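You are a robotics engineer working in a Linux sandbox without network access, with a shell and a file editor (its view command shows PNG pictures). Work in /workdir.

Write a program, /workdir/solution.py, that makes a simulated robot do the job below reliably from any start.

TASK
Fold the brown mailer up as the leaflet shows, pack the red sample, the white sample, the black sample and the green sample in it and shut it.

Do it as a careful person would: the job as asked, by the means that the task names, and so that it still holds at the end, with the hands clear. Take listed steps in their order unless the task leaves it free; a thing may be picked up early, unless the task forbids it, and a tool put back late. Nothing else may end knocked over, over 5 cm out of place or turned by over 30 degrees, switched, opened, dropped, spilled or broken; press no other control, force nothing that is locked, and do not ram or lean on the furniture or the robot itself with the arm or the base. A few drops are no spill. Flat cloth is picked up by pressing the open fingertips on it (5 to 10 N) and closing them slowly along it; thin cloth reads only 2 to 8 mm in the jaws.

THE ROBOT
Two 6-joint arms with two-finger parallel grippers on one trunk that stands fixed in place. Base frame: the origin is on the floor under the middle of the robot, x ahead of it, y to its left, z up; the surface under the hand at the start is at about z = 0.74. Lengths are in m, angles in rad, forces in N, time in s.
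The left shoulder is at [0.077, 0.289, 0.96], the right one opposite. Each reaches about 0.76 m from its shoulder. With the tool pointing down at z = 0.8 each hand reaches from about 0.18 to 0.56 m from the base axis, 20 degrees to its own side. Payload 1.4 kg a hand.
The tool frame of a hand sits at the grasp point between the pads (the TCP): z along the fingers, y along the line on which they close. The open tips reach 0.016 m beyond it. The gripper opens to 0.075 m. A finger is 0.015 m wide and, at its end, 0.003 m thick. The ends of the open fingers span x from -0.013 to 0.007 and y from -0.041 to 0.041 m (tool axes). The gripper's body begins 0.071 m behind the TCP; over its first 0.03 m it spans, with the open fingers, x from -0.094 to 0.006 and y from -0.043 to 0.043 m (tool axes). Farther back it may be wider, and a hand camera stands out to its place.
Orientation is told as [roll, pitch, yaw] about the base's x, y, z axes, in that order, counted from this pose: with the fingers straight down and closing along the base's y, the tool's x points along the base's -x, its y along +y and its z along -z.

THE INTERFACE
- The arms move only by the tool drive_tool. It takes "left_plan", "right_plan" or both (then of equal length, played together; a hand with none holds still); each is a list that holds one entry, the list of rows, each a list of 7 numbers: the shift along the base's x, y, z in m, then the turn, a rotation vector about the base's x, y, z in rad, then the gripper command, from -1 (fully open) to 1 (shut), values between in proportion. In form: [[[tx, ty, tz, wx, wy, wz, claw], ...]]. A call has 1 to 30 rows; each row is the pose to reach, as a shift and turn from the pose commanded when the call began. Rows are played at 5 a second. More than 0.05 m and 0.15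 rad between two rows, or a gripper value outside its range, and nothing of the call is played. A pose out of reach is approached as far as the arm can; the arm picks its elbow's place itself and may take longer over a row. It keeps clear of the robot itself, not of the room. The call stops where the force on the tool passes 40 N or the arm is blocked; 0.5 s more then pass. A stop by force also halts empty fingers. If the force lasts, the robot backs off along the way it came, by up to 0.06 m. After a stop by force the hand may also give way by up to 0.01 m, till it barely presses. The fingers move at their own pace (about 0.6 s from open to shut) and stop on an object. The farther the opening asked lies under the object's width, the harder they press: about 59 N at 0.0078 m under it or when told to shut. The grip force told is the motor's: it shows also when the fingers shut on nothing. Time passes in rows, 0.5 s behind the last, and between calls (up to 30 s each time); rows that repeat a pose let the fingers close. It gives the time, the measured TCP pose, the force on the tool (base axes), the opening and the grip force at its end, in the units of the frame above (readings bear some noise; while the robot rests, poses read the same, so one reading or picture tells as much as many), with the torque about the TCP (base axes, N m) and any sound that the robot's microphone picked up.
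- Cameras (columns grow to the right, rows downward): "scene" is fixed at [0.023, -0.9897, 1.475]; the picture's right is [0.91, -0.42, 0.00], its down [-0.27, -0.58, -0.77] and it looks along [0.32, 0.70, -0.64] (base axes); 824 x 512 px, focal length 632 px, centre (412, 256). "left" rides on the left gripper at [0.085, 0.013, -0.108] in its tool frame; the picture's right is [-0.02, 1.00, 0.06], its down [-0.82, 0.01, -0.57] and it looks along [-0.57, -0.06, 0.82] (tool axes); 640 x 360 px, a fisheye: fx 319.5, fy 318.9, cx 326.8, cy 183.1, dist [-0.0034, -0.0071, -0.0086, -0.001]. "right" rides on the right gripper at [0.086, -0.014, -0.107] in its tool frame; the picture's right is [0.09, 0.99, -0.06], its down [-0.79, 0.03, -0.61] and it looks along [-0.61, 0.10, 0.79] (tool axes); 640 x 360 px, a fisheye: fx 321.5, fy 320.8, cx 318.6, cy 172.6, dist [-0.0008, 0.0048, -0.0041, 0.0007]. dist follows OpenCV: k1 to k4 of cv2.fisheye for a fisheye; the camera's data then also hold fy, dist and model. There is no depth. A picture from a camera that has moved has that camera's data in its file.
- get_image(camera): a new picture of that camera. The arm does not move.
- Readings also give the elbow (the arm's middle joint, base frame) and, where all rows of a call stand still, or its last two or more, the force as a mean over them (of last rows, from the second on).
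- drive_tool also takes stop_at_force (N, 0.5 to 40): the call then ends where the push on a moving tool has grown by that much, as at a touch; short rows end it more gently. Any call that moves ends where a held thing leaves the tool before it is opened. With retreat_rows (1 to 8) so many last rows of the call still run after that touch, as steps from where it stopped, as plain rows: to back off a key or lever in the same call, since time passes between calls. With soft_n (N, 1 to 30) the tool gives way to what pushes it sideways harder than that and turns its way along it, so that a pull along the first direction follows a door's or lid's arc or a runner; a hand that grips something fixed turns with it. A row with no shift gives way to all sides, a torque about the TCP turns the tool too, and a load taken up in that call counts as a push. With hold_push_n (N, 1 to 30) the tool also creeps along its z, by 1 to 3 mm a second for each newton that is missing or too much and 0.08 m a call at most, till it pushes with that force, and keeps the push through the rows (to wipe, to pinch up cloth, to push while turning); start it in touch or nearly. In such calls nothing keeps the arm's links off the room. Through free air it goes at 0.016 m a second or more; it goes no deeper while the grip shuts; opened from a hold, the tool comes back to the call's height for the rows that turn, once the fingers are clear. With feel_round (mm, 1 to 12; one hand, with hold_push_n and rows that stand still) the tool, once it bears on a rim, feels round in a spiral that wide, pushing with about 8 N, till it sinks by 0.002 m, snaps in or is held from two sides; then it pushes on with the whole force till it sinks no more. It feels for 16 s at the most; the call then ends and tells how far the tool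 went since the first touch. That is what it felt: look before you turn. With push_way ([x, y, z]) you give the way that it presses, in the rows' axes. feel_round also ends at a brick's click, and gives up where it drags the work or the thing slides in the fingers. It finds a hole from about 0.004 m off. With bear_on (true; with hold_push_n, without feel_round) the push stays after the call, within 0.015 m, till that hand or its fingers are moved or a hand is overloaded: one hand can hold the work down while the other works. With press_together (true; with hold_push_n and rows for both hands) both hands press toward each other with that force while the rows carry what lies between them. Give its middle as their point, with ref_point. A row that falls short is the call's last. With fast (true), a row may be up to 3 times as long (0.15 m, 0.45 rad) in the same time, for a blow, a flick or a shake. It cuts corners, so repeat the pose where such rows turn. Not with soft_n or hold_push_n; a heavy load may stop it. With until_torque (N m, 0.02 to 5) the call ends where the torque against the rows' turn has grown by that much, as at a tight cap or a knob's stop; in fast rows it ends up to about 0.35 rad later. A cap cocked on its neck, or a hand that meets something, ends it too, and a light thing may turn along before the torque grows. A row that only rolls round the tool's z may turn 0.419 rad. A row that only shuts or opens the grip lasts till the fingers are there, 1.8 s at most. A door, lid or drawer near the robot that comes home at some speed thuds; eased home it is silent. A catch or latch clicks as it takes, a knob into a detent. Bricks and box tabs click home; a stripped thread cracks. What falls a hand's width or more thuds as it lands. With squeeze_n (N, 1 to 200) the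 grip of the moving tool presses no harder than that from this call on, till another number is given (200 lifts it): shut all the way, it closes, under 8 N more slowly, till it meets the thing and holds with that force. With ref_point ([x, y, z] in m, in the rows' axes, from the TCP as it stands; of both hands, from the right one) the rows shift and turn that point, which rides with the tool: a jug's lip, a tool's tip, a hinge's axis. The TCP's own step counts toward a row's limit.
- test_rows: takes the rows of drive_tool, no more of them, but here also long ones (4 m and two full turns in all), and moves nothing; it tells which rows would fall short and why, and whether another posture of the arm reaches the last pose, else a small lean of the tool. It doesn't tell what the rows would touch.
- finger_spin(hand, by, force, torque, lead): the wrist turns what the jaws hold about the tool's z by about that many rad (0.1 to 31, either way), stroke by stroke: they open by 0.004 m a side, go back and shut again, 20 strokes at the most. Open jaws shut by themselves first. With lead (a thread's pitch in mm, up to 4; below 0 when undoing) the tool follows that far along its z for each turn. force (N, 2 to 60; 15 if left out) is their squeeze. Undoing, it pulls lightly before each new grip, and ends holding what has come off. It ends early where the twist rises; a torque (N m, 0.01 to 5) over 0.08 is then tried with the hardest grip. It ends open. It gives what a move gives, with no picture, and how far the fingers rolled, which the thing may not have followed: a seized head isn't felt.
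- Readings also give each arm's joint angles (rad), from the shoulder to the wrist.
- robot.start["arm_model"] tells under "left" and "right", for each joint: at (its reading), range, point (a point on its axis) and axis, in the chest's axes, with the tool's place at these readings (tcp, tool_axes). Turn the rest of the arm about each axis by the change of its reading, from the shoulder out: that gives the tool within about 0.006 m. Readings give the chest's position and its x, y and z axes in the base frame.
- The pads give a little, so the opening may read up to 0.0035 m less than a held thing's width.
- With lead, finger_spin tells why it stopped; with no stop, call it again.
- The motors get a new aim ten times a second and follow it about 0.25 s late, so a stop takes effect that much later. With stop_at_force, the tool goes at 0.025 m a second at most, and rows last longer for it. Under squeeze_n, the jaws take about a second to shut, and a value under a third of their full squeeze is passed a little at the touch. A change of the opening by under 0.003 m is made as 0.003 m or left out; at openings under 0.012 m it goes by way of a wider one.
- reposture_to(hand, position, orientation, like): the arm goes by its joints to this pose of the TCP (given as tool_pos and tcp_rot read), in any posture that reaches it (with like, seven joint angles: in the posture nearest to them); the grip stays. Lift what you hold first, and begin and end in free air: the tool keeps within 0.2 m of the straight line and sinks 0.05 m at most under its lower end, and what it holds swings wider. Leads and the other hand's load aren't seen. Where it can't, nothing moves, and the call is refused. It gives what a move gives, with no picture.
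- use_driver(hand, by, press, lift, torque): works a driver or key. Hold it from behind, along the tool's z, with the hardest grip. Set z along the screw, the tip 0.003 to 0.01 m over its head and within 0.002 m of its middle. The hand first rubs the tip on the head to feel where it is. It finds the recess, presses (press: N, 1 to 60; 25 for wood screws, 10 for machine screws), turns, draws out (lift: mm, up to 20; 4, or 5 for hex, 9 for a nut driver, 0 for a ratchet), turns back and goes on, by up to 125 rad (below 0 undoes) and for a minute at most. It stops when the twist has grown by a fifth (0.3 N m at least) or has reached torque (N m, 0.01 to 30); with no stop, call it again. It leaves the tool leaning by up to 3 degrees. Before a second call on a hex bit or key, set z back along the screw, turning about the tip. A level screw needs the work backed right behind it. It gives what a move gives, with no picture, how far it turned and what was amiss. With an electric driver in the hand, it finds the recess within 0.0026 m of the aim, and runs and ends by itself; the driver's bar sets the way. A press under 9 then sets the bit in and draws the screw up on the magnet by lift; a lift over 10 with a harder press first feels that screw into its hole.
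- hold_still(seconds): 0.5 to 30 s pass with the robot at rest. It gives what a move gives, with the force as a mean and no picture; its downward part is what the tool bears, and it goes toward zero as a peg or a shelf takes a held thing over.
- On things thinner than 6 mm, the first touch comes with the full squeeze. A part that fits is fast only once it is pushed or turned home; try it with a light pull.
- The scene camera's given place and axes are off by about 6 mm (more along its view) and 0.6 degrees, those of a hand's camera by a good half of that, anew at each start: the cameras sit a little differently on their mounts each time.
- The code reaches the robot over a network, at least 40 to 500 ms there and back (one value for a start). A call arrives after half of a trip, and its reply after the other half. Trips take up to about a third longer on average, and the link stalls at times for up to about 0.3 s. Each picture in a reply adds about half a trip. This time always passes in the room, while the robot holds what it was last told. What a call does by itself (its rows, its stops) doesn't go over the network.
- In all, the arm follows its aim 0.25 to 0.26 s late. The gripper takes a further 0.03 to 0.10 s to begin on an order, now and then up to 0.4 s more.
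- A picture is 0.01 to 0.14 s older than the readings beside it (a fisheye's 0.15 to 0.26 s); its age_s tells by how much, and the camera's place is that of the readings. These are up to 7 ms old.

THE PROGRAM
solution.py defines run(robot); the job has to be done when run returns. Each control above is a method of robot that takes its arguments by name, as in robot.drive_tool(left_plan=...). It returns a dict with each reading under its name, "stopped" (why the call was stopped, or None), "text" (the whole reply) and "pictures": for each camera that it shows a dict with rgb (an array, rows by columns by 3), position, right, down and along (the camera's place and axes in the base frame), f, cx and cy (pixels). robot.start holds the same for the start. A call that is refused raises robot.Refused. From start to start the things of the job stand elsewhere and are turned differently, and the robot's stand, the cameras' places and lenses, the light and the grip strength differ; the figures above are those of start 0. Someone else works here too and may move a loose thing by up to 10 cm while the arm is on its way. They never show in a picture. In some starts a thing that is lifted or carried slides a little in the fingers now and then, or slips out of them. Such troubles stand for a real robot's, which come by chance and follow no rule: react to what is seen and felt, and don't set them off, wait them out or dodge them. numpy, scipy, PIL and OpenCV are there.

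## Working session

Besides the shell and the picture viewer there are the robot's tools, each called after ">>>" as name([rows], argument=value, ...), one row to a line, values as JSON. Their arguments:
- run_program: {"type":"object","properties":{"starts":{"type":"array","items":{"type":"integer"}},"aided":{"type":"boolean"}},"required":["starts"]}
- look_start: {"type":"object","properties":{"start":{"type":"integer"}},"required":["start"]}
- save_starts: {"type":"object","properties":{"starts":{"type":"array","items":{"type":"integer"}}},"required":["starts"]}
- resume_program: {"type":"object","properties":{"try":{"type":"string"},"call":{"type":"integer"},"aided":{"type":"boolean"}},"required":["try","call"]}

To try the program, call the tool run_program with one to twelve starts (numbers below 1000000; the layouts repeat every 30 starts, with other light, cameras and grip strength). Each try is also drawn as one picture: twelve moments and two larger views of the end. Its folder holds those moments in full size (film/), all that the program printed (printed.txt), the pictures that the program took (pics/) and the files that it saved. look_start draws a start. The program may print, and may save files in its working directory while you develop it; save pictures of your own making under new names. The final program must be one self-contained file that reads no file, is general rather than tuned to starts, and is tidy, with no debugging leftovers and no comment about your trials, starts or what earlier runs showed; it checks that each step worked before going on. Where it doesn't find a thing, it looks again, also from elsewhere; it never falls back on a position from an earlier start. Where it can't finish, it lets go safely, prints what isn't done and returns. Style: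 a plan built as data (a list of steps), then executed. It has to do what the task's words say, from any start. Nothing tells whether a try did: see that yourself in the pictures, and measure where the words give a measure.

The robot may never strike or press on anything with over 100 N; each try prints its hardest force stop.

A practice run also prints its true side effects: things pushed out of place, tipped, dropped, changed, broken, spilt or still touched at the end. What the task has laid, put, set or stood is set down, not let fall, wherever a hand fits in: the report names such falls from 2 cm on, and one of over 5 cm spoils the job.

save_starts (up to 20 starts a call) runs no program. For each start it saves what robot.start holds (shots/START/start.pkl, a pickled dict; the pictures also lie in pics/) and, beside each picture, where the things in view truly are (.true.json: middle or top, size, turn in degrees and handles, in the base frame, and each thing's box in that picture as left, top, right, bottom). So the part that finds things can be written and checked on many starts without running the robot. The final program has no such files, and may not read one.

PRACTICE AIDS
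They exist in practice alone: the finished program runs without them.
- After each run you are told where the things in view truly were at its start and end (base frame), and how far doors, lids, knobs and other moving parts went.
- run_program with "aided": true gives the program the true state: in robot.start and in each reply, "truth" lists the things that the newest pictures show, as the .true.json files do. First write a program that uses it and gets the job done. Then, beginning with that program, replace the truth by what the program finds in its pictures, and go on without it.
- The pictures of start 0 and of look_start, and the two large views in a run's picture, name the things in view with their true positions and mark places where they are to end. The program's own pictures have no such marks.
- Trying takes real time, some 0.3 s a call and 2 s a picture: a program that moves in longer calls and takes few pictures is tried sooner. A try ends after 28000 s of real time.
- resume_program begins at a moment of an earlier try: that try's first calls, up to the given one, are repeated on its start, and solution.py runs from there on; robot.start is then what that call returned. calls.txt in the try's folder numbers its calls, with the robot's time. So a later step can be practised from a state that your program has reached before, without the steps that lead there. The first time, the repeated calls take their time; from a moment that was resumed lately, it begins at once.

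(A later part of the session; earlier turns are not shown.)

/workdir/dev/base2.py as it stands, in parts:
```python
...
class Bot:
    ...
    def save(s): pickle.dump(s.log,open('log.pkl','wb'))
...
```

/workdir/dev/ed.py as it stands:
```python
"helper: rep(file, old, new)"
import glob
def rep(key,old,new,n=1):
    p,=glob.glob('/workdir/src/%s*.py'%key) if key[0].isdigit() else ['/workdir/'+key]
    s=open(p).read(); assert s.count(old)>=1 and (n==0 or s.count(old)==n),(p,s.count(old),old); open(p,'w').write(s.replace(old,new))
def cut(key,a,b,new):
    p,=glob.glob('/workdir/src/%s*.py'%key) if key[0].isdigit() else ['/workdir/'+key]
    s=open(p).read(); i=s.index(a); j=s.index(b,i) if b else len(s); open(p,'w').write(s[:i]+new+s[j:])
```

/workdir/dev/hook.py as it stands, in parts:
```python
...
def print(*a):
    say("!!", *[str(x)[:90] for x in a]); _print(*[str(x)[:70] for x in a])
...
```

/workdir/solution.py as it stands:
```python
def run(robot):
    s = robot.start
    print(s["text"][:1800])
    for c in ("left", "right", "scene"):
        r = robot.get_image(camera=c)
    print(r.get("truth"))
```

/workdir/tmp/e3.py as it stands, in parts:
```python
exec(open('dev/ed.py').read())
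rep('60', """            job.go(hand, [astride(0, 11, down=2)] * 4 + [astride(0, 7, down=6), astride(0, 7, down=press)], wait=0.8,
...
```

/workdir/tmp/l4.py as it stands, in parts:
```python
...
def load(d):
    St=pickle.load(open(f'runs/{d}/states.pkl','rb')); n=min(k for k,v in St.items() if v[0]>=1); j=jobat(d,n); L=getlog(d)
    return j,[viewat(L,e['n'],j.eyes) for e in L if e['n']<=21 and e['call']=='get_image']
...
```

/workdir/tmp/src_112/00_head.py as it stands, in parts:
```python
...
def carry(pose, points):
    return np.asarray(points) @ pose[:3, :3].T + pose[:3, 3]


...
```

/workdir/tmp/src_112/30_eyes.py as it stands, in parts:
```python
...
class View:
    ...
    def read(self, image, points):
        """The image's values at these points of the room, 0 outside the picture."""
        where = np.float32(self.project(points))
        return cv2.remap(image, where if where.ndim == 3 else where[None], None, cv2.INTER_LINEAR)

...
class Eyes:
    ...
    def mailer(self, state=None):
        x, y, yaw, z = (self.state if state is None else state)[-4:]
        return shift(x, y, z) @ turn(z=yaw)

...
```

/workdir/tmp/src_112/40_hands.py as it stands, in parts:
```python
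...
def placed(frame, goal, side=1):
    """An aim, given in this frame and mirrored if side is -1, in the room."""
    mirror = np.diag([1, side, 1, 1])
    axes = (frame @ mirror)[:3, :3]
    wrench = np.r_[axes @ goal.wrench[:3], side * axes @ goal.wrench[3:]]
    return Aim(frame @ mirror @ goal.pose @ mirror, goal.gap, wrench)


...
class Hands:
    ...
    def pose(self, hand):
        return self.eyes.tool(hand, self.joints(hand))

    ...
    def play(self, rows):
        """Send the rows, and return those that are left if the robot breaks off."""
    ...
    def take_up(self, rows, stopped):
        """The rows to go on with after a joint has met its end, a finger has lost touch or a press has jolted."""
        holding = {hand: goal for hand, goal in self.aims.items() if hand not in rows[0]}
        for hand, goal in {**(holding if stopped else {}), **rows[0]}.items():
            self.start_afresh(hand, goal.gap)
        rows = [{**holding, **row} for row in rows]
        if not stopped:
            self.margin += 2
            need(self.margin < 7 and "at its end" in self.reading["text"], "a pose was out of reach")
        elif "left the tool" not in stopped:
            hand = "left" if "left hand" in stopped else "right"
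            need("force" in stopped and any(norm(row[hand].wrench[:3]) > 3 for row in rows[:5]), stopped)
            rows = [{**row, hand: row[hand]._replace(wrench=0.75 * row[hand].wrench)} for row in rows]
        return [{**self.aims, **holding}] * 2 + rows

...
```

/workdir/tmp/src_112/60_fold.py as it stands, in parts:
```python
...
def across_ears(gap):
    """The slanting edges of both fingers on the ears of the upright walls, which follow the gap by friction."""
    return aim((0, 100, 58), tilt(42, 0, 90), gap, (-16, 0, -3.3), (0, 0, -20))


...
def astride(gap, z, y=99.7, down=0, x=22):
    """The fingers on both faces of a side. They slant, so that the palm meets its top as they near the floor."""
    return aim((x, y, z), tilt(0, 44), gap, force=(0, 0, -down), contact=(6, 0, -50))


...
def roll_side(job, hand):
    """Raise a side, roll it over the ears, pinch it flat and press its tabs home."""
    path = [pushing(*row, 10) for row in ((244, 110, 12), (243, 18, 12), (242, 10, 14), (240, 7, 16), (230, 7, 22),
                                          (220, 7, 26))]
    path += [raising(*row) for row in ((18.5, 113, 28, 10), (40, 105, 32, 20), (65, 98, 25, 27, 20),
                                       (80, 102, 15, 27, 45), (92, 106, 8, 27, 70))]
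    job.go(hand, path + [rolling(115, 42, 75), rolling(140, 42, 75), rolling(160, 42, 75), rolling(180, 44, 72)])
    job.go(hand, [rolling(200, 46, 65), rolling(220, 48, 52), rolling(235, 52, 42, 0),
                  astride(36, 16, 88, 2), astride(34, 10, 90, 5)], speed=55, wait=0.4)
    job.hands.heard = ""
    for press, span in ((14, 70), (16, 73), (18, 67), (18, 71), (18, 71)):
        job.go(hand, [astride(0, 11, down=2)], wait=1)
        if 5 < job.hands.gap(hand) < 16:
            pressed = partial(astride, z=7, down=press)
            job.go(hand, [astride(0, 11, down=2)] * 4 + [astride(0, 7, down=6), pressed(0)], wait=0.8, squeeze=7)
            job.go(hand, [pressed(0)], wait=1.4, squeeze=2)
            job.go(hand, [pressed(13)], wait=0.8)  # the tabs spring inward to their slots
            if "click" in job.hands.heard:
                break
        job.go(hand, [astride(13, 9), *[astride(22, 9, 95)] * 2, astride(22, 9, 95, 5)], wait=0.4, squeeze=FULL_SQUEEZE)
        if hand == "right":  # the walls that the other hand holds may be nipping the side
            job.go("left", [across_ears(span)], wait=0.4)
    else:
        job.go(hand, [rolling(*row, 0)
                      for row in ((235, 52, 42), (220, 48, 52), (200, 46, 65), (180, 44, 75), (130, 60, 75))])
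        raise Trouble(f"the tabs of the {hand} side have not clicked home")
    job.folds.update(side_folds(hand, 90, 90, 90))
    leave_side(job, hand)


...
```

```bash
cd /workdir && cp tmp/solution_112.py solution.py; head -c 1900 runs/113_start203/printed.txt; ls runs/113_start203/pics; python - <<'EOF'
from PIL import Image
import glob
f=sorted(glob.glob('/workdir/runs/113_start203/pics/*.png'))[-3:]
ims=[Image.open(x) for x in f]
W=sum(i.width for i in ims);H=max(i.height for i in ims)
o=Image.new('RGB',(W,H));x=0
for i in ims:o.paste(i,(x,0));x+=i.width
o.save('/workdir/tmp/a.png');print(f)
EOF
```

```text
time_s: 419.9
left_tool_pos: [0.3914, 0.0722, 0.8159]
left_tcp_rot: [-0.051, 0.829, 1.463]
left_ft_force: [0.7, -0.1, -0.1]
left_mean force: [-1.08, -0.98, 20.35]
left_moment: [-0.1, -0.05, -0.01]
left_opening: 0.0619
left_grip_force: 0.1
left_joint angles: [0.22, 0.656, 0.0, 2.075, 0.216, 0.757, 1.789]
left_elbow: [0.237, 0.261, 1.1689]
right_tool_pos: [0.3909, -0.1011, 0.7598]
right_tcp_rot: [0.045, -0.749, -0.028]
right_ft_force: [0.2, 0.8, 0.9]
right_mean force: [-1.18, 1.16, 8.62]
right_moment: [-0.07, -0.08, 0.01]
right_opening: 0.0086
right_grip_force: 37.9
right_joint angles: [0.658, 0.508, 0.0, 2.365, -0.379, 1.979, 0.531]
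right_elbow: [0.177, -0.2089, 1.1909]
right joints allow a turn about the tool's z of: [1.571, -2.618]
chest position: [-0.0001, -0.0001, 0.9602]
chest axes: [[1.0, 0.0, 0.0], [0.0, 1.0, 0.0], [0.0, 0.0, 1.0]]
stops so far: 1, the hardest at 40 N
stopped in row 4 (right hand): the force on the tool passed its limit at 40 N (the readings are from after the stop); the commanded pose is now the measured one
[{'name': 'brown mailer', 'centre': [0.391, -0.006, 0.733], 'size': [0.206, 0.128, 0.003], 'yaw': -91.0, 'tilt': 0, 'foot_top_z': [0.731, 0.734]}, {'name': 'red sample', 'centre': [0.235, -0.424, 0.74], 'size': [0.062, 0.042, 0.018], 'yaw': -61.0, 'tilt': 0, 'foot_top_z': [0.731, 0.749]}, {'name': 'brown mailer inside', 'top': [0.395, -0.006, 0.734], 'size': [0.162, 0.101], 'yaw': -91.0}, {'name': 'black sample', 'centre': [0.365, -0.461, 0.74], 'size': [0.062, 0.042, 0.018], 'yaw': 137.0, 'tilt': 0, 'foot_top_z': [0.731, 0.749]}, {'name': 'green sample', 'centre': [0.492, 0.313, 0.74], 'size': [0.062, 0.042, 0.018], 'yaw': -168.0, 'tilt': 0, 'foot_top_z': [0.731, 0.749]}, {'name': 'brown mailer right outer wall', 'centre': [0.389, -0.109, 0.764], 'moves': 'turns', 'axis': [-1.0, 0.02, 0.0], 'pivot': [0.389, -0.109, 0.733], 'now': 90.0, 'sh189_left.json
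189_left.png
190_right.json
190_right.png
191_scene.json
191_scene.png
['/workdir/runs/113_start203/pics/189_left.png', '/workdir/runs/113_start203/pics/190_right.png', '/workdir/runs/113_start203/pics/191_scene.png']
```

View /workdir/tmp/a.png

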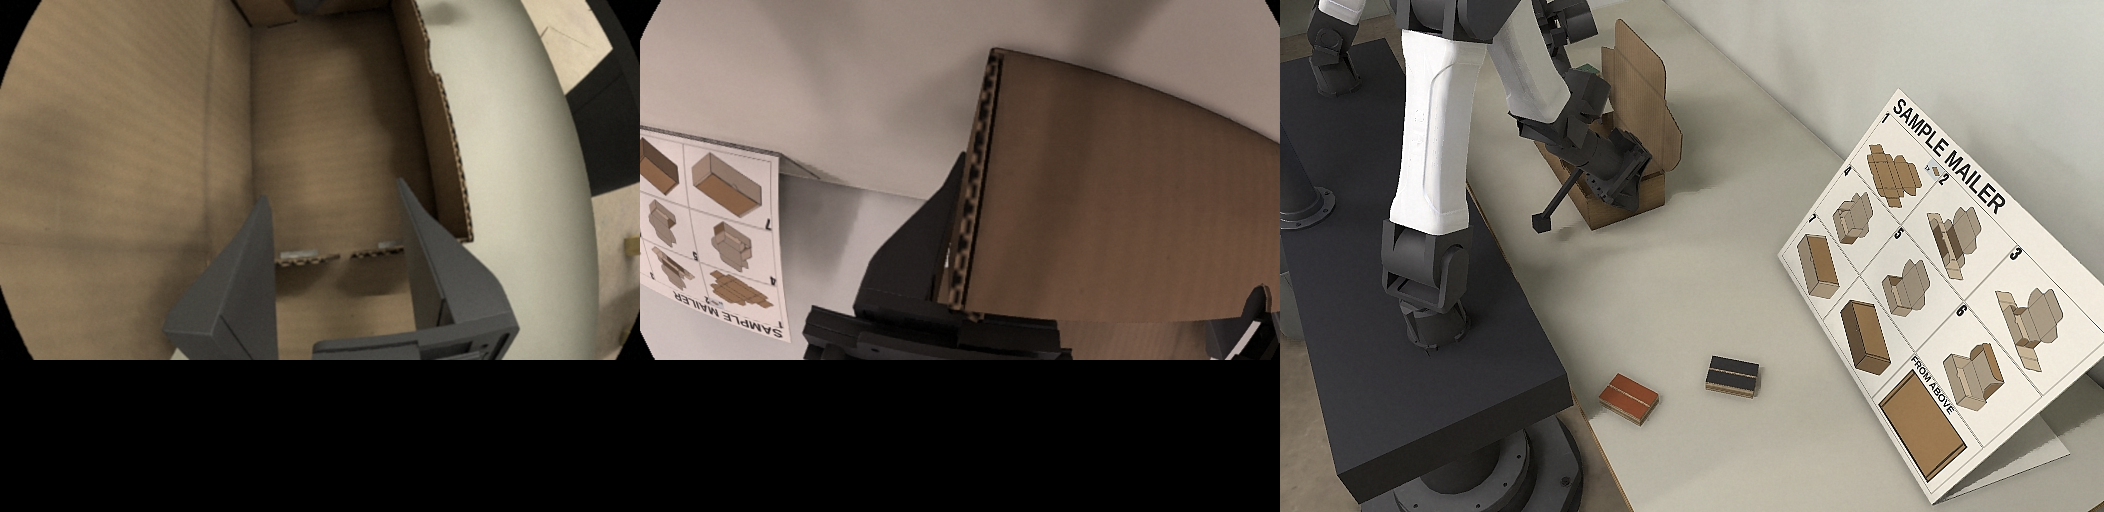

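```bash
cd /workdir && sed -n 1,75p src/50_job.py; cat tmp/c10.py
```

```text
# ---------------------------------------------------------------- the job and what is known about it

CAMERAS = ("left", "right", "scene")
HOME = aim((260, 270, 930), gap=WIDEST)
LOOKOUT = aim((-70, 125, 170), tilt(0, 8, -10), WIDEST)
SURVEY = [aim(place, tilt(*attitude), WIDEST) for place, attitude in (
    ((250, 300, 970), (0, 0, 0)), ((260, 100, 970), (0, 0, 0)), ((400, 170, 950), (0, 0, 60)),
    ((350, 150, 880), (40, 0, 85)), ((330, 100, 860), (25, 0, 0)), ((380, 200, 940), (0, 0, -80)))]
SEARCH = [HOME, aim((400, 260, 920), tilt(0, 10, 30), WIDEST), aim((330, 200, 930), tilt(0, 15, -40), WIDEST)]
CLOSE_UPS = [aim(place, tilt(*attitude), WIDEST) for place, attitude in (
    ((-20, 160, 70), (45, 5, 0)), ((20, 130, 110), (55, 0, 88)), ((-70, 130, 60), (0, 0, 0)),
    ((0, 130, 50), (-10, 27, 0)), ((-10, 170, 130), (25, 5, -75)))]
ANYWHERE = grid(np.arange(170, 760, 14), np.arange(-640, 641, 14), np.arange(0, 180, 45))
NEARBY = grid(range(-24, 25, 8), range(-24, 25, 8), range(-24, 25, 12))


class Job:
    def __init__(self, robot):
        self.eyes = Eyes()
        self.hands = Hands(robot, self.eyes)
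        self.folds = dict.fromkeys(PANELS, 0)
        self.samples, self.packed, self.upturned = {}, {}, {}
        self.table = self.route = self.berth = None

    def go(self, hand, path, other=None, **options):
        """Lead a hand along aims in the mailer's frame, and the other hand along other if that is given."""
        paths = {hand: path, OTHER[hand]: other}
        self.hands.move({hand: [placed(self.eyes.mailer(), goal, SIDE[hand]) for goal in path]
                         for hand, path in paths.items() if path}, **options)

    def visit(self, goal, frame=None, hands=SIDE):
        """Swing the hands through free air to an aim in a frame, the mailer's unless one is given."""
        frame = self.eyes.mailer() if frame is None else frame
        pressing = {hand: self.hands.aims[hand] for hand in hands if self.hands.aims[hand].wrench.any()}
        if pressing:
            self.hands.move({hand: [Aim(shift(z=rise) @ goal.pose, goal.gap, np.zeros(6)) for rise in (0, 5, 15, 60)]
                             for hand, goal in pressing.items()})
        self.hands.move({hand: self.hands.swing(hand, placed(frame, goal, SIDE[hand])) for hand in hands}, 220, 0.2)

    def look(self, cameras=CAMERAS):
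        views = [self.hands.view(camera) for camera in cameras]
        self.eyes.develop(views)
        return views

    def locate(self, views, panels=PANELS):
        """Bring the mailer's place up to date by the outline of these panels."""
        before = self.eyes.spot
        share = self.eyes.fit(views, self.folds, panels)
        if share < 0.55:
            first = self.eyes.spot
            for view in views:
                view.slack = np.zeros(6)
            self.eyes.develop(views)
            around = before + grid(np.arange(-120, 121, 20), np.arange(-120, 121, 20), np.arange(-40, 41, 10))
            self.eyes.state[Eyes.SPOT] = self.eyes.seek(views, self.folds, around, (10, 10, 5))[0]
            again = self.eyes.fit(views, self.folds, panels, (30, 20, 12, 8, 5, 3, 3))
            if again < max(share, 0.3):
                self.eyes.state[Eyes.SPOT] = first if share > 0.3 else before
            need(max(share, again) > 0.3, "the mailer was not seen")

    def inspect(self, shapes=({},)):
        """Look at the box. Bring its place up to date, and its folds by the likeliest of the shapes."""
        self.visit(LOOKOUT)
        views = self.look()
        self.folds.update(self.eyes.likeliest(views, self.folds, shapes))
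        self.locate(views, BODY)
        self.folds.update(self.eyes.likeliest(views, self.folds, shapes))
        return views

    def nearer_hand(self, spot):
        return "left" if spot[1] > self.berth[1] else "right"

    def gauge(self, views, name, low, high, step=4):
        """Bring the angle of a crease up to date."""
        shapes = [{name: angle} for angle in range(low, high + 1, step)]
import sys,glob,os,pickle,numpy as np
out=[]
for r in sys.argv[1:]:
  for d in sorted(glob.glob(f'/workdir/runs/{r}_*')):
    if not os.path.exists(d+'/log.pkl'): continue
    L=pickle.load(open(d+'/log.pkl','rb')); TT={}; seq={'right':[],'left':[]}
    for e in L:
        for t in e.get('truth',[]): TT[t['name']]=t
        if e.get('where')=='roll_side' and 'left_tcp_rot' in e:
            h='right' if e['folds']['right outer']<80 else 'left'
            seq[h].append((TT[f'brown mailer {h} wall top']['now'],e[h+'_opening']*1e3,e[h+'_grip_force'],e[h+'_ft_force'][2]))
    o=d.split('start')[1]
    for h,s in seq.items():
        s=[x for x in s if x[1]<11 and x[2]<20]
        if s: o+=' %s T%2.0f g%.1f G%.0f f%2.0f'%(h[0],*s[0])
    out.append(o)
for i in range(0,len(out),2): print('  ||  '.join(out[i:i+2]))
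```

```bash
cd /workdir && python - <<'EOF'
exec(open('dev/ed.py').read())
rep('40','any(norm(row[hand].wrench[:3]) > 3 for row in rows[:5])','any(norm(row[hand].wrench[:3]) > 1.4 for row in rows[:5])')
EOF
dev/build last=11; cat dev/hook.py
```

```text
# ================================================================ development hook
import pickle as _pk, base64 as _b64, time as _time, zlib as _z, traceback as _tb
np.set_printoptions(precision=1, suppress=True, linewidth=200)
_OUT = []
def say(*a):
    _OUT.append(" ".join(map(str, a))); open("out.txt", "w").write("\n".join(_OUT) + "\n")
_print = print
def print(*a):
    say("!!", *[str(x)[:90] for x in a]); _print(*[str(x)[:70] for x in a])
_ABBR = {"front wall": "F", "back wall": "B", "lid": "LID", "tuck flap": "TK"}
for _h in SIDE:
    for _k, _v in (("lid wing", "W"), ("front ear", "fe"), ("back ear", "be"), ("outer wall", "O"), ("wall top", "T"), ("inner wall", "I")):
        _ABBR[f"{_h} {_k}"] = _h[0] + _v
class _Spy:
    def __init__(s, robot):
        s.r, s.start, s.Refused, s.n, s.T, s.age, s.log, s.t = robot, robot.start, robot.Refused, _N0, {}, {}, [], 0; s.note("start", {**robot.start, "text": ""})
    def note(s, name, d):
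        for t in d.get("truth", []): s.T[t["name"]] = t; s.age[t["name"]] = s.n
        s.t = d.get("time_s", s.t)
        e = {k: v for k, v in d.items() if k not in ("pictures", "arm_model")}; e["n"] = s.n; e["call"] = name
        e["where"] = " ".join([f.name for f in _tb.extract_stack() if "solution" in f.filename and f.name not in ("note", "g", "play", "move", "go", "view", "run", "carry_out", "<listcomp>", "<dictcomp>")][-1:])
        e["pictures"] = {c: {**p, "rgb": cv2.imencode(".jpg", np.uint8(p["rgb"]), [1, 97, cv2.IMWRITE_JPEG_SAMPLING_FACTOR, cv2.IMWRITE_JPEG_SAMPLING_FACTOR_444])[1]} for c, p in (d.get("pictures") or {}).items()}
        j = getattr(s, "job", None)
        if j: e.update(state=j.eyes.state.copy(), folds=dict(j.folds), white=dict(j.eyes.white))
        s.log.append(e)
        for line in d.get("text", "").split("\n"):
            if re.search("heard|leant|out of reach|stopped in", line): say("   #%d" % s.n, line[:80])
    def __getattr__(s, name):
        f = getattr(s.r, name)
        def g(**k):
            d = f(**k); s.n += 1; s.note(name, d); return d
        return g
def _true(job, name="brown mailer"):
    t = job.hands.robot.T.get(name)
    return None if t is None else np.r_[np.multiply(t["centre"][:2], 1000), wrap(t["yaw"] + 90 * (name == "brown mailer")), t["centre"][2] * 1000]
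def _status(job, tag):
    r = job.hands.robot; t = _true(job); o = "#%d %.0fs %s | %s" % (r.n, r.t, tag, np.int32(np.round(job.eyes.state[-4:])))
    if t is not None and r.n - r.age["brown mailer"] < 4: d = job.eyes.state[-4:] - t; d[2] = wrap(d[2]); o += " err%s" % d
    A = {a: round(r.T["brown mailer " + k]["now"]) for k, a in _ABBR.items() if r.n - r.age.get("brown mailer " + k, -9) < 4}
    o += "".join(" %s%d" % (a, v) for a, v in A.items() if abs(v - _SEEN.get(a, 0)) > 2)
    _SEEN.update({a: v for a, v in A.items() if abs(v - _SEEN.get(a, 0)) > 2}); say(o)
_SEEN = {}
def peek(job, tag, cameras=("scene",)):
    for c in cameras: job.hands.robot.get_image(camera=c)
    _status(job, "  ." + tag + " g%.0f/%.0f" % (job.hands.gap("left"), job.hands.gap("right")))
def _wrap(cls, name, after):
    f = getattr(cls, name)
    def g(self, *a, **k):
        out = f(self, *a, **k); after(self, out, *a, **k); return out
    setattr(cls, name, g)
def _after_spy(job, out, views, colour, *a, **k):
    t = _true(job, colour + " sample"); s = job.samples.get(colour)
    if not out or t is None or norm(s[:2] - t[:2]) > 8 or abs(wrap(s[2] - t[2], 180)) > 5: say("   spy", colour, out, s, "true", t)
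def _after_fit(eyes, out, *a, **k):
    if out < 0.7: say("   fit %.2f" % out, eyes.spot)
def _after_gauge(job, out, views, name, *a, **k):
    key = {"front": "front wall", "back": "back wall", "flap": "tuck flap"}.get(name, name.replace("outer", "outer wall").replace("top", "wall top").replace("inner", "inner wall").replace("wing", "lid wing"))
    t = job.hands.robot.T.get("brown mailer " + key)
    if t is None or abs(t["now"] - out) > 6: say("   gauge", name, out, "true", t and t["now"])
_wrap(Job, "spy", _after_spy); _wrap(Eyes, "fit", _after_fit); _wrap(Job, "gauge", _after_gauge)
def _freeze(job):
    d = {k: v for k, v in vars(job).items() if k not in ("eyes", "hands", "table")}
    h = {k: v for k, v in vars(job.hands).items() if k not in ("robot", "eyes", "reading")}; h["aims"] = {k: tuple(v) for k, v in h["aims"].items()}
    t = job.table and {k: np.float16(v) if k == "distances" else v for k, v in vars(job.table).items() if k != "bare"}
    return _pk.dumps((d, vars(job.eyes), h, t))
def _thaw(job, blob):
    d, e, h, t = _pk.loads(blob); vars(job).update(d); vars(job.eyes).update(e); job.hands.move({k: [Aim(*v)] for k, v in h["aims"].items()})
    if t: job.table = Table.__new__(Table); vars(job.table).update(t); job.table.distances = np.float64(job.table.distances)
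_STATES = {}
def mark(job, index):
    _STATES[job.hands.robot.n] = index, _freeze(job)
class _Halt(BaseException): pass
_Job0, _plan0, _carry0, _run0 = Job, make_plan, carry_out, run
def Job(robot):
    job = robot.job = _Job0(robot)
    if _BLOB: _thaw(job, _z.decompress(_b64.b64decode(_BLOB)))
    return job
def make_plan():
    return _plan0()[_FIRST:_LAST]
def carry_out(job, step):
    names = [s.name for s in _plan0()]; index = names.index(step.name) if step.name in names else -1
    mark(job, index); ok = _carry0(job, step); _status(job, "%d %s" % (index, step.name[:24])); mark(job, index + 1); return ok
def run(robot):
    spy = _Spy.__new__(_Spy); spy.job = None; spy.__init__(robot); t0 = _time.time()
    try: _run0(spy)
    except _Halt: say("halt")
    except Exception: say(_tb.format_exc()[-900:])
    say("real %.0fs cpu %.0fs" % (_time.time() - t0, _time.process_time()))
    _pk.dump(spy.log, open("log.pkl", "wb")); _pk.dump(_STATES, open("states.pkl", "wb"))
```

>>> run_program(starts=[203], aided=true)

```text
start 203: the program ran to its end; ended at 491 s after 182 calls; force stops 0; side effects: none; picture: runs/114_start203/film.png
truly, at the start (base frame, m): brown mailer middle [0.413, -0.149, 0.733], turned -95.0 degrees; red sample middle [0.235, -0.424, 0.74], turned -61.0 degrees; brown mailer inside top [0.417, -0.15, 0.734], turned -95.0 degrees; white sample middle [0.422, 0.15, 0.74], turned -126.0 degrees; black sample middle [0.365, -0.461, 0.74], turned 137.0 degrees; green sample middle [0.397, 0.32, 0.74], turned -171.0 degrees; brown mailer left front ear middle [0.33, -0.014, 0.733], turned to -0.0 degrees (shut 90.0, open 0.0); brown mailer left outer wall middle [0.424, -0.015, 0.733], turned to 0.0 degrees (shut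 90.0, open 0.0); brown mailer left wall top middle [0.427, 0.02, 0.733], turned to 0.0 degrees (shut 90.0, open 0.0); brown mailer front wall middle [0.318, -0.142, 0.733], turned to 0.0 degrees (shut 90.0, open 0.0); brown mailer left inner wall middle [0.429, 0.054, 0.733], turned to 0.0 degrees (shut 90.0, open 0.0); brown mailer right front ear middle [0.309, -0.27, 0.733], turned to -0.0 degrees (shut 90.0, open 0.0); brown mailer right outer wall middle [0.403, -0.284, 0.733], turned to 0.0 degrees (shut 90.0, open 0.0); brown mailer right wall top middle [0.4, -0.319, 0.733], turned to 0.0 degrees (shut 90.0, open 0.0); brown mailer right inner wall middle [0.397, -0.353, 0.733], turned to 0.0 degrees (shut 90.0, open 0.0); brown mailer left back ear middle [0.517, -0.029, 0.733], turned to 0.0 degrees (shut 90.0, open 0.0)
truly, at the end (base frame, m): brown mailer middle [0.392, -0.007, 0.733], turned -92.0 degrees; red sample middle [0.235, -0.424, 0.74], turned -61.0 degrees; brown mailer inside top [0.396, -0.007, 0.734], turned -92.0 degrees; white sample middle [0.413, 0.389, 0.74], turned 153.0 degrees; black sample middle [0.365, -0.461, 0.74], turned 137.0 degrees; green sample middle [0.491, 0.312, 0.74], turned -169.0 degrees; brown mailer right wall top middle [0.389, -0.107, 0.796], turned to 87.8 degrees (shut 90.0, open 0.0); brown mailer left wall top middle [0.396, 0.093, 0.796], turned to 89.9 degrees (shut 90.0, open 0.0); brown mailer right lid wing middle [0.454, -0.125, 0.859], turned to 0.0 degrees (shut 90.0, open 0.0); brown mailer left lid wing middle [0.462, 0.106, 0.859], turned to 0.0 degrees (shut 90.0, open 0.0); brown mailer right outer wall middle [0.389, -0.111, 0.764], turned to 89.6 degrees (shut 90.0, open 0.0); brown mailer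 right inner wall middle [0.389, -0.104, 0.765], turned to 91.5 degrees (shut 90.0, open 0.0); brown mailer left outer wall middle [0.396, 0.096, 0.764], turned to 89.6 degrees (shut 90.0, open 0.0); brown mailer left inner wall middle [0.396, 0.089, 0.765], turned to 89.4 degrees (shut 90.0, open 0.0); brown mailer tuck flap middle [0.459, -0.01, 0.948], turned to -0.0 degrees (shut 90.0, open 0.0); brown mailer lid middle [0.458, -0.01, 0.858], turned to 0.2 degrees (shut 90.0, open 0.0)
truly, parts that move: brown mailer left front ear turns from 90 (shut) to 0 (open) degrees: -0 at the start, -0 to 94.2 on the way, 89.6 at the end; brown mailer left outer wall turns from 90 (shut) to 0 (open) degrees: 0 at the start, 0 to 90.4 on the way, 89.6 at the end; brown mailer left wall top turns from 90 (shut) to 0 (open) degrees: 0 at the start, -0.1 to 98 on the way, 89.9 at the end; brown mailer front wall turns from 90 (shut) to 0 (open) degrees: 0 at the start, 0 to 92.1 on the way, 87.9 at the end; brown mailer left inner wall turns from 90 (shut) to 0 (open) degrees: 0 at the start, 0 to 108.1 on the way, 89.4 at the end; brown mailer right front ear turns from 90 (shut) to 0 (open) degrees: -0 at the start, -0 to 90.6 on the way, 89.6 at the end; brown mailer right outer wall turns from 90 (shut) to 0 (open) degrees: 0 at the start, 0 to 90.3 on the way, 89.6 at the end; brown mailer right wall top turns from 90 (shut) to 0 (open) degrees: 0 at the start, 0 to 97.7 on the way, 87.8 at the end
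The mailer is folded, packed and shut.
```

```bash
cd /workdir && python - <<'EOF'
import pickle,numpy as np
L=pickle.load(open('runs/114_start203/log.pkl','rb'))
for e in L:
    if 146<e['n']<162:
        T={t['name']:t for t in e.get('truth',[])}
        m=T.get('brown mailer',{})
        print(e['n'],e['call'],e['where'],m.get('centre'),m.get('yaw'),e.get('right_tool_pos'),e.get('left_tool_pos'),np.round(e['state'][-4:],1))
S=pickle.load(open('runs/114_start203/states.pkl','rb')); print({k:v[0] for k,v in S.items()})
st=[e for e in L if e['where']=='roll_side'][0]['state']
open('dev/x8.py','w').write('''
def _thaw(job, blob):
    d, e, h, t = _pk.loads(blob); vars(job).update(d); vars(job.eyes).update(e)
def rep(job, tag):
    T = job.hands.robot.T; P = inv(job.eyes.mailer()) @ job.hands.pose("right")
    say(tag, carry(P, TIP), "gap %.1f G%.0f" % (job.hands.gap("right"), job.hands.reading["right_grip_force"]), np.int32(job.hands.reading["right_ft_force"]), [T.get("brown mailer " + n, {}).get("now") for n in ("right outer wall", "right wall top", "right inner wall", "front wall", "back wall")], job.hands.heard)
def exp(job):
    job.eyes.state[:] = _STATE; hand = "right"; H = job.hands
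    H.aims["left"] = placed(job.eyes.mailer(), across_ears(62), SIDE["left"]); H.margin = 0.5
    rows = [{"right": placed(job.eyes.mailer(), astride(0, 11, down=2), SIDE["right"])}] * 4
    rows = H.take_up(rows, "stopped in row 4 (right hand): the force on the tool passed its limit at 40 N")
    while rows: rows = H.play(rows)
    rep(job, "after")
    pressed = partial(astride, z=7, down=14)
    job.go(hand, [astride(0, 11, down=2)] * 4 + [astride(0, 7, down=6), pressed(0)], wait=0.8, squeeze=7); rep(job, "press")
    job.go(hand, [pressed(0)], wait=1.4, squeeze=2); rep(job, "ease")
    job.go(hand, [pressed(13)], wait=0.8); rep(job, "open")
def make_plan(): return [Step("0 x", exp)]
_STATE = '''+repr(st.tolist())+'\n')
EOF
```

```text
147 drive_tool stand_walls [0.389, -0.007, 0.733] -92.0 [0.412, -0.1142, 0.787] [0.3891, 0.0767, 0.8059] [389.5  -7.9  -1.5 734.5]
148 drive_tool stand_walls [0.389, -0.007, 0.733] -92.0 [0.4113, -0.114, 0.7865] [0.388, 0.0774, 0.8041] [389.5  -7.9  -1.5 734.5]
149 drive_tool stand_walls [0.39, -0.007, 0.733] -92.0 [0.3704, -0.211, 0.878] [0.3878, 0.0775, 0.804] [389.5  -7.9  -1.5 734.5]
150 get_image look [0.39, -0.007, 0.733] -92.0 None None [389.5  -7.9  -1.5 734.5]
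151 drive_tool roll_side [0.39, -0.007, 0.733] -92.0 [0.3714, -0.0934, 0.8186] [0.3878, 0.0776, 0.804] [389.5  -7.9  -1.5 734.5]
152 drive_tool roll_side [0.39, -0.007, 0.733] -92.0 [0.3894, -0.0913, 0.7564] [0.3875, 0.0778, 0.804] [389.5  -7.9  -1.5 734.5]
153 drive_tool roll_side [0.391, -0.007, 0.733] -92.0 [0.3903, -0.1019, 0.7593] [0.3876, 0.0779, 0.804] [389.5  -7.9  -1.5 734.5]
154 drive_tool roll_side [0.391, -0.007, 0.733] -92.0 [0.3885, -0.1022, 0.7563] [0.3878, 0.0779, 0.804] [389.5  -7.9  -1.5 734.5]
155 drive_tool roll_side [0.391, -0.007, 0.733] -92.0 [0.3885, -0.1022, 0.7563] [0.3878, 0.0779, 0.804] [389.5  -7.9  -1.5 734.5]
156 drive_tool roll_side [0.391, -0.007, 0.733] -92.0 [0.3893, -0.1009, 0.7566] [0.3878, 0.0779, 0.804] [389.5  -7.9  -1.5 734.5]
157 drive_tool roll_side [0.391, -0.007, 0.733] -92.0 [0.3937, -0.0978, 0.7589] [0.3877, 0.0779, 0.804] [389.5  -7.9  -1.5 734.5]
158 drive_tool roll_side [0.391, -0.007, 0.733] -92.0 [0.3937, -0.0978, 0.7589] [0.387, 0.0772, 0.8061] [389.5  -7.9  -1.5 734.5]
159 drive_tool roll_side [0.391, -0.006, 0.733] -91.0 [0.3957, -0.1024, 0.7599] [0.387, 0.0772, 0.8061] [389.5  -7.9  -1.5 734.5]
160 drive_tool roll_side [0.391, -0.006, 0.733] -91.0 [0.3936, -0.1021, 0.7567] [0.3871, 0.0772, 0.8061] [389.5  -7.9  -1.5 734.5]
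161 drive_tool roll_side [0.391, -0.006, 0.733] -91.0 [0.3935, -0.1021, 0.7558] [0.3871, 0.0772, 0.806] [389.5  -7.9  -1.5 734.5]
{2: 0, 21: 1, 43: 2, 57: 3, 75: 4, 85: 5, 91: 6, 97: 7, 108: 8, 114: 9, 120: 10, 168: 11, 182: 12}
```

```bash
cd /workdir && dev/build from=114_start203:120 first=0 dev/x8.py
```

```text
resume runs/114_start203 120 step 10
```

>>> resume_program(try="112_start203", call=153, aided=true)

```text
start 203: the program ran to its end; ended at 436 s after 8 calls; force stops 1, the hardest at 40 N; side effects: sample box right side is still touched; sample box left front ear is still touched; sample box left back ear is still touched; sample box right roll is still touched; picture: runs/115_start203/film.png
truly, at the start (base frame, m): brown mailer middle [0.413, -0.149, 0.733], turned -95.0 degrees; red sample middle [0.235, -0.424, 0.74], turned -61.0 degrees; brown mailer inside top [0.417, -0.15, 0.734], turned -95.0 degrees; white sample middle [0.422, 0.15, 0.74], turned -126.0 degrees; black sample middle [0.365, -0.461, 0.74], turned 137.0 degrees; green sample middle [0.397, 0.32, 0.74], turned -171.0 degrees; brown mailer left front ear middle [0.33, -0.014, 0.733], turned to -0.0 degrees (shut 90.0, open 0.0); brown mailer left outer wall middle [0.424, -0.015, 0.733], turned to 0.0 degrees (shut 90.0, open 0.0); brown mailer left wall top middle [0.427, 0.02, 0.733], turned to 0.0 degrees (shut 90.0, open 0.0); brown mailer front wall middle [0.318, -0.142, 0.733], turned to 0.0 degrees (shut 90.0, open 0.0); brown mailer left inner wall middle [0.429, 0.054, 0.733], turned to 0.0 degrees (shut 90.0, open 0.0); brown mailer right front ear middle [0.309, -0.27, 0.733], turned to -0.0 degrees (shut 90.0, open 0.0);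 brown mailer right outer wall middle [0.403, -0.284, 0.733], turned to 0.0 degrees (shut 90.0, open 0.0); brown mailer right wall top middle [0.4, -0.319, 0.733], turned to 0.0 degrees (shut 90.0, open 0.0); brown mailer right inner wall middle [0.397, -0.353, 0.733], turned to 0.0 degrees (shut 90.0, open 0.0); brown mailer left back ear middle [0.517, -0.029, 0.733], turned to 0.0 degrees (shut 90.0, open 0.0)
truly, at the end (base frame, m): brown mailer middle [0.391, -0.006, 0.733], turned -91.0 degrees; red sample middle [0.235, -0.424, 0.74], turned -61.0 degrees; brown mailer inside top [0.395, -0.006, 0.734], turned -91.0 degrees; black sample middle [0.365, -0.461, 0.74], turned 137.0 degrees; green sample middle [0.492, 0.313, 0.74], turned -168.0 degrees; brown mailer right outer wall middle [0.389, -0.11, 0.764], turned to 89.8 degrees (shut 90.0, open 0.0); brown mailer right inner wall middle [0.389, -0.102, 0.767], turned to 108.8 degrees (shut 90.0, open 0.0); brown mailer right front ear middle [0.353, -0.105, 0.763], turned to 89.6 degrees (shut 90.0, open 0.0); brown mailer right wall top middle [0.389, -0.106, 0.797], turned to 69.8 degrees (shut 90.0, open 0.0); brown mailer left front ear middle [0.358, 0.094, 0.763], turned to 91.0 degrees (shut 90.0, open 0.0); brown mailer left back ear middle [0.432, 0.094, 0.766], turned to 88.1 degrees (shut 90.0, open 0.0); brown mailer left outer wall middle [0.394, 0.129, 0.733], turned to 0.4 degrees (shut 90.0, open 0.0); brown mailer left lid wing middle [0.47, 0.108, 0.859], turned to 0.0 degrees (shut 90.0, open 0.0); brown mailer front wall middle [0.327, -0.005, 0.764], turned to 89.8 degrees (shut 90.0, open 0.0); brown mailer left wall top middle [0.395, 0.164, 0.734], turned to 16.2 degrees (shut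 90.0, open 0.0); brown mailer back wall middle [0.458, -0.008, 0.764], turned to 84.2 degrees (shut 90.0, open 0.0)
truly, parts that move: brown mailer left front ear turns from 90 (shut) to 0 (open) degrees: -0 at the start, -0 to 91 on the way, 91 at the end; brown mailer left outer wall turns from 90 (shut) to 0 (open) degrees: 0 at the start, 0 to 0.5 on the way, 0.4 at the end; brown mailer left wall top turns from 90 (shut) to 0 (open) degrees: 0 at the start, 0 to 16.2 on the way, 16.2 at the end; brown mailer front wall turns from 90 (shut) to 0 (open) degrees: 0 at the start, 0 to 90.4 on the way, 89.8 at the end; brown mailer left inner wall turns from 90 (shut) to 0 (open) degrees: 0 at the start, 0 to 0 on the way, 0 at the end; brown mailer right front ear turns from 90 (shut) to 0 (open) degrees: -0 at the start, -0 to 89.8 on the way, 89.6 at the end; brown mailer right outer wall turns from 90 (shut) to 0 (open) degrees: 0 at the start, 0 to 90.2 on the way, 89.8 at the end; brown mailer right wall top turns from 90 (shut) to 0 (open) degrees: 0 at the start, 0 to 69.8 on the way, 69.8 at the end
The mailer is folded, packed and shut.
```

```bash
cd /workdir && cat runs/115_start203/out.txt; cat runs/114_start203/out.txt
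```

```text
after [ 15.8 -99.7  10. ] gap 8.6 G38 [-1 -1  6] [90.0, 68.3, 111.7, 89.9, 84.1] 
press [  14.4 -100.2    7.4] gap 8.6 G37 [-2 -1 19] [90.2, 68.7, 111.3, 89.9, 84.2] 
ease [  14.4 -100.2    7.4] gap 8.6 G38 [-4 -1 19] [90.2, 68.9, 111.1, 89.9, 84.2] 
open [ 14.7 -99.2   7.4] gap 12.5 G0 [-3  0 21] [89.8, 69.8, 108.8, 89.8, 84.2] 
#128 435s -1 0 x | [390  -8  -1 735] err[-1.5 -1.9 -0.5  1.5] F90 B84 lfe91 lbe88 lT16 rfe90 rO90 rT70 rI109
!! The mailer is folded, packed and shut.
real 36s cpu 1s
#21 31s 0 find the mailer and the  | [ 414 -149   -5  735] err[ 1.1 -0.5  0.5  1.5]
#43 116s 1 move samples out of the  | [ 414 -149   -5  735] err[ 1.1 -0.5  0.5  1.5]
#57 141s 2 slide the mailer between | [390  -6  -2 735] err[ 1.1 -0.5  0.3  1.5]
#75 174s 3 look at the mailer close | [389  -6  -2 735] err[ 0.4 -0.4  0.3  1.5]
#85 202s 4 fold the left front ear | [389  -7  -2 735] err[ 0.3  0.5 -0.7  1.5] lfe90
#91 222s 5 fold the left back ear | [389  -7  -2 735] err[0.3 1.5 0.3 1.5] lbe90
   gauge left top 22 true 15.6
#97 237s 6 curl the left side | [389  -7  -2 735] err[0.3 1.5 0.3 1.5] lT16 lI7
#108 267s 7 fold the right front ear | [390  -8  -1 735] err[-0.5 -0.9  0.5  1.5] rfe90
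#114 287s 8 fold the right back ear | [390  -8  -1 735] err[-0.5 -1.9  0.5  1.5] rbe90
#120 302s 9 curl the right side | [390  -8  -1 735] err[-0.5 -1.9  0.5  1.5] rT17 rI6
   #161 heard: click, click
#168 450s 10 stand the walls up and l | [391  -7  -1 735] err[ 0.2 -1.4 -0.2  1.5] rO90 rT89 rI91
   #174 heard: click, click
#182 489s 11 lock the left side | [393  -8  -2 735] err[ 0.9 -1.1  0.3  1.5] lO90 lT90 lI89
!! The mailer is folded, packed and shut.
real 710s cpu 37s
```

```bash
cd /workdir && python - <<'EOF'
import pickle,numpy as np
L=pickle.load(open('runs/114_start203/log.pkl','rb'))
TT={}
for e in L:
    for t in e.get('truth',[]): TT[t['name']]=t
    if 151<e['n']<164:
        print(e['n'],e['right_opening'],e['right_grip_force'],e['right_ft_force'],[TT['brown mailer '+n]['now'] for n in ("right outer wall", "right wall top", "right inner wall", "front wall", "back wall")])
s=open('dev/x8.py').read()
a=s.index('    pressed = partial'); b=s.index('def make_plan')
s=s[:a]+'''    for press, span in ((14, 70), (16, 73), (18, 67), (18, 71), (18, 71)):
        if press > 14: job.go(hand, [astride(0, 11, down=2)], wait=1); rep(job, "pinch")
        pressed = partial(astride, z=7, down=press)
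        job.go(hand, [astride(0, 11, down=2)] * 4 + [astride(0, 7, down=6), pressed(0)], wait=0.8, squeeze=7); rep(job, "press")
        job.go(hand, [pressed(0)], wait=1.4, squeeze=2); rep(job, "ease")
        job.go(hand, [pressed(13)], wait=0.8); rep(job, "open")
        if "click" in job.hands.heard: break
        job.go(hand, [astride(13, 9), *[astride(22, 9, 95)] * 2, astride(22, 9, 95, 5)], wait=0.4, squeeze=FULL_SQUEEZE)
        job.go("left", [across_ears(span)], wait=0.4); rep(job, "span")
'''+s[b:]
open('dev/x8.py','w').write(s)
EOF
dev/build from=114_start203:120 first=0 dev/x8.py
```

```text
152 0.0338 1.7 [-1.8, 0.0, 10.3] [89.1, 97.7, 59.6, 92.1, 90.6]
153 0.0086 37.9 [-0.8, 0.7, 3.7] [90.1, 68.0, 112.0, 91.0, 90.6]
154 0.0086 37.8 [-2.5, -1.3, 19.8] [90.1, 68.4, 111.6, 91.0, 90.6]
155 0.0086 37.6 [-1.8, 1.3, 20.7] [90.0, 68.6, 111.4, 91.0, 90.6]
156 0.0125 0.4 [-3.5, -1.5, 20.6] [89.8, 70.1, 108.0, 91.0, 90.6]
157 0.0216 0.0 [-1.6, -0.6, 8.4] [89.8, 69.8, 108.2, 91.1, 90.6]
158 0.0216 0.2 [-1.4, -0.2, 7.2] [89.8, 69.8, 108.2, 86.6, 90.6]
159 0.0083 59.5 [0.7, 2.5, 4.9] [90.0, 69.0, 111.0, 86.5, 90.6]
160 0.0091 10.3 [-2.3, 1.5, 20.9] [89.8, 74.9, 105.3, 86.5, 90.6]
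161 0.0094 5.5 [-1.4, 0.3, 18.4] [89.7, 82.9, 97.4, 86.7, 90.6]
162 0.0133 0.1 [-2.1, 0.6, 19.6] [89.6, 89.6, 90.8, 86.8, 90.6]
163 0.0304 0.0 [1.7, 1.9, -1.8] [89.5, 88.7, 90.7, 86.8, 90.6]
resume runs/114_start203 120 step 10
```

>>> resume_program(try="112_start203", call=153, aided=true)

```text
start 203: the program ran to its end; ended at 478 s after 26 calls; force stops 1, the hardest at 40 N; side effects: sample box left front ear is still touched; sample box left back ear is still touched; sample box right roll is still touched; picture: runs/116_start203/film.png
truly, at the start (base frame, m): brown mailer middle [0.413, -0.149, 0.733], turned -95.0 degrees; red sample middle [0.235, -0.424, 0.74], turned -61.0 degrees; brown mailer inside top [0.417, -0.15, 0.734], turned -95.0 degrees; white sample middle [0.422, 0.15, 0.74], turned -126.0 degrees; black sample middle [0.365, -0.461, 0.74], turned 137.0 degrees; green sample middle [0.397, 0.32, 0.74], turned -171.0 degrees; brown mailer left front ear middle [0.33, -0.014, 0.733], turned to -0.0 degrees (shut 90.0, open 0.0); brown mailer left outer wall middle [0.424, -0.015, 0.733], turned to 0.0 degrees (shut 90.0, open 0.0); brown mailer left wall top middle [0.427, 0.02, 0.733], turned to 0.0 degrees (shut 90.0, open 0.0); brown mailer front wall middle [0.318, -0.142, 0.733], turned to 0.0 degrees (shut 90.0, open 0.0); brown mailer left inner wall middle [0.429, 0.054, 0.733], turned to 0.0 degrees (shut 90.0, open 0.0); brown mailer right front ear middle [0.309, -0.27, 0.733], turned to -0.0 degrees (shut 90.0, open 0.0); brown mailer right outer wall middle [0.403, -0.284, 0.733], turned to 0.0 degrees (shut 90.0, open 0.0); brown mailer right wall top middle [0.4, -0.319, 0.733], turned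 to 0.0 degrees (shut 90.0, open 0.0); brown mailer right inner wall middle [0.397, -0.353, 0.733], turned to 0.0 degrees (shut 90.0, open 0.0); brown mailer left back ear middle [0.517, -0.029, 0.733], turned to 0.0 degrees (shut 90.0, open 0.0)
truly, at the end (base frame, m): brown mailer middle [0.392, -0.005, 0.733], turned -91.0 degrees; red sample middle [0.235, -0.424, 0.74], turned -61.0 degrees; brown mailer inside top [0.396, -0.005, 0.734], turned -91.0 degrees; black sample middle [0.365, -0.461, 0.74], turned 137.0 degrees; green sample middle [0.492, 0.313, 0.74], turned -168.0 degrees; brown mailer right inner wall middle [0.389, -0.102, 0.765], turned to 91.1 degrees (shut 90.0, open 0.0); brown mailer right outer wall middle [0.389, -0.109, 0.764], turned to 89.6 degrees (shut 90.0, open 0.0); brown mailer right wall top middle [0.389, -0.105, 0.796], turned to 89.3 degrees (shut 90.0, open 0.0); brown mailer right front ear middle [0.352, -0.104, 0.765], turned to 89.5 degrees (shut 90.0, open 0.0); brown mailer left front ear middle [0.357, 0.094, 0.765], turned to 93.9 degrees (shut 90.0, open 0.0); brown mailer left back ear middle [0.432, 0.094, 0.765], turned to 90.3 degrees (shut 90.0, open 0.0); brown mailer left outer wall middle [0.395, 0.13, 0.733], turned to 0.4 degrees (shut 90.0, open 0.0); brown mailer left lid wing middle [0.47, 0.108, 0.859], turned to 0.0 degrees (shut 90.0, open 0.0); brown mailer front wall middle [0.326, -0.004, 0.764], turned to 86.2 degrees (shut 90.0, open 0.0); brown mailer back wall middle [0.458, -0.007, 0.764], turned to 85.0 degrees (shut 90.0, open 0.0); brown mailer left wall top middle [0.396, 0.164, 0.734], turned to 16.2 degrees (shut 90.0, open 0.0)
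truly, parts that move: brown mailer left front ear turns from 90 (shut) to 0 (open) degrees: -0 at the start, -0 to 94.3 on the way, 93.9 at the end; brown mailer left outer wall turns from 90 (shut) to 0 (open) degrees: 0 at the start, 0 to 0.5 on the way, 0.4 at the end; brown mailer left wall top turns from 90 (shut) to 0 (open) degrees: 0 at the start, 0 to 16.2 on the way, 16.2 at the end; brown mailer front wall turns from 90 (shut) to 0 (open) degrees: 0 at the start, 0 to 90.4 on the way, 86.2 at the end; brown mailer left inner wall turns from 90 (shut) to 0 (open) degrees: 0 at the start, 0 to 0 on the way, 0 at the end; brown mailer right front ear turns from 90 (shut) to 0 (open) degrees: -0 at the start, -0 to 89.8 on the way, 89.5 at the end; brown mailer right outer wall turns from 90 (shut) to 0 (open) degrees: 0 at the start, 0 to 90.2 on the way, 89.6 at the end; brown mailer right wall top turns from 90 (shut) to 0 (open) degrees: 0 at the start, 0 to 89.3 on the way, 89.3 at the end
The mailer is folded, packed and shut.
```

```bash
cd /workdir && cat runs/116_start203/out.txt
```

```text
after [ 15.8 -99.7  10. ] gap 8.6 G38 [-1 -1  6] [90.0, 68.3, 111.7, 89.9, 84.1] 
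press [  14.4 -100.2    7.4] gap 8.6 G37 [-2 -1 19] [90.2, 68.7, 111.3, 89.9, 84.2] 
ease [  14.4 -100.2    7.4] gap 8.6 G38 [-4 -1 19] [90.2, 68.9, 111.1, 89.9, 84.2] 
open [ 14.7 -99.2   7.4] gap 12.5 G0 [-3  0 21] [89.8, 69.8, 108.8, 89.8, 84.2] 
span [ 20.1 -96.3  10.7] gap 21.6 G1 [-1 -1  4] [89.9, 69.2, 102.1, 84.2, 83.3] 
pinch [  21.9 -100.3   11.8] gap 8.3 G59 [0 2 2] [90.0, 68.9, 111.1, 84.0, 83.4] 
press [  19.1 -100.1    8.4] gap 9.1 G10 [ 0  1 16] [89.9, 70.0, 110.1, 84.0, 83.4] 
ease [  19.2 -100.1    8.3] gap 9.1 G6 [ 0  2 17] [89.9, 71.0, 109.1, 84.0, 83.5] 
open [ 19.7 -99.2   8.6] gap 13.3 G1 [-2 -1 22] [89.9, 69.8, 108.9, 83.8, 83.5] 
span [ 20.9 -95.2  11. ] gap 22.4 G1 [-2  0  6] [89.9, 69.1, 101.0, 83.3, 83.3] 
pinch [ 22.3 -99.2  11.8] gap 8.3 G59 [1 1 3] [90.0, 68.6, 111.5, 83.3, 83.4] 
press [ 19.5 -99.5   7.8] gap 9.1 G10 [-2  1 21] [90.0, 69.6, 110.4, 83.4, 83.4] 
ease [ 19.4 -99.5   7.7] gap 9.1 G7 [-1  1 22] [89.9, 70.5, 109.5, 83.4, 83.4] 
open [ 19.5 -98.6   7.5] gap 13.0 G0 [-2  0 25] [89.8, 69.8, 108.9, 83.4, 83.4] 
span [ 21.5 -95.6  11.1] gap 22.4 G1 [ 0 -1  6] [89.9, 69.5, 109.1, 86.0, 84.9] 
pinch [ 23.2 -99.4  12.1] gap 8.3 G58 [0 2 2] [90.0, 69.5, 110.6, 86.0, 84.9] 
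press [ 19.7 -99.7   7.7] gap 9.1 G10 [ 0  1 18] [89.9, 72.6, 107.5, 86.0, 84.9] 
ease [ 19.8 -99.7   6.8] gap 9.1 G6 [ 0  2 18] [89.7, 78.9, 101.4, 86.0, 84.9] 
   #146 heard: click, click
open [ 19.5 -98.9   5.8] gap 13.0 G0 [ 0  1 16] [89.6, 89.3, 91.1, 86.2, 85.0] heard: click, click
#146 478s -1 0 x | [390  -8  -1 735] err[-2.5 -2.9 -0.5  1.5] F86 B85 lfe94 lbe90 lT16 rfe90 rO90 rT89 rI91
!! The mailer is folded, packed and shut.
real 122s cpu 1s
```

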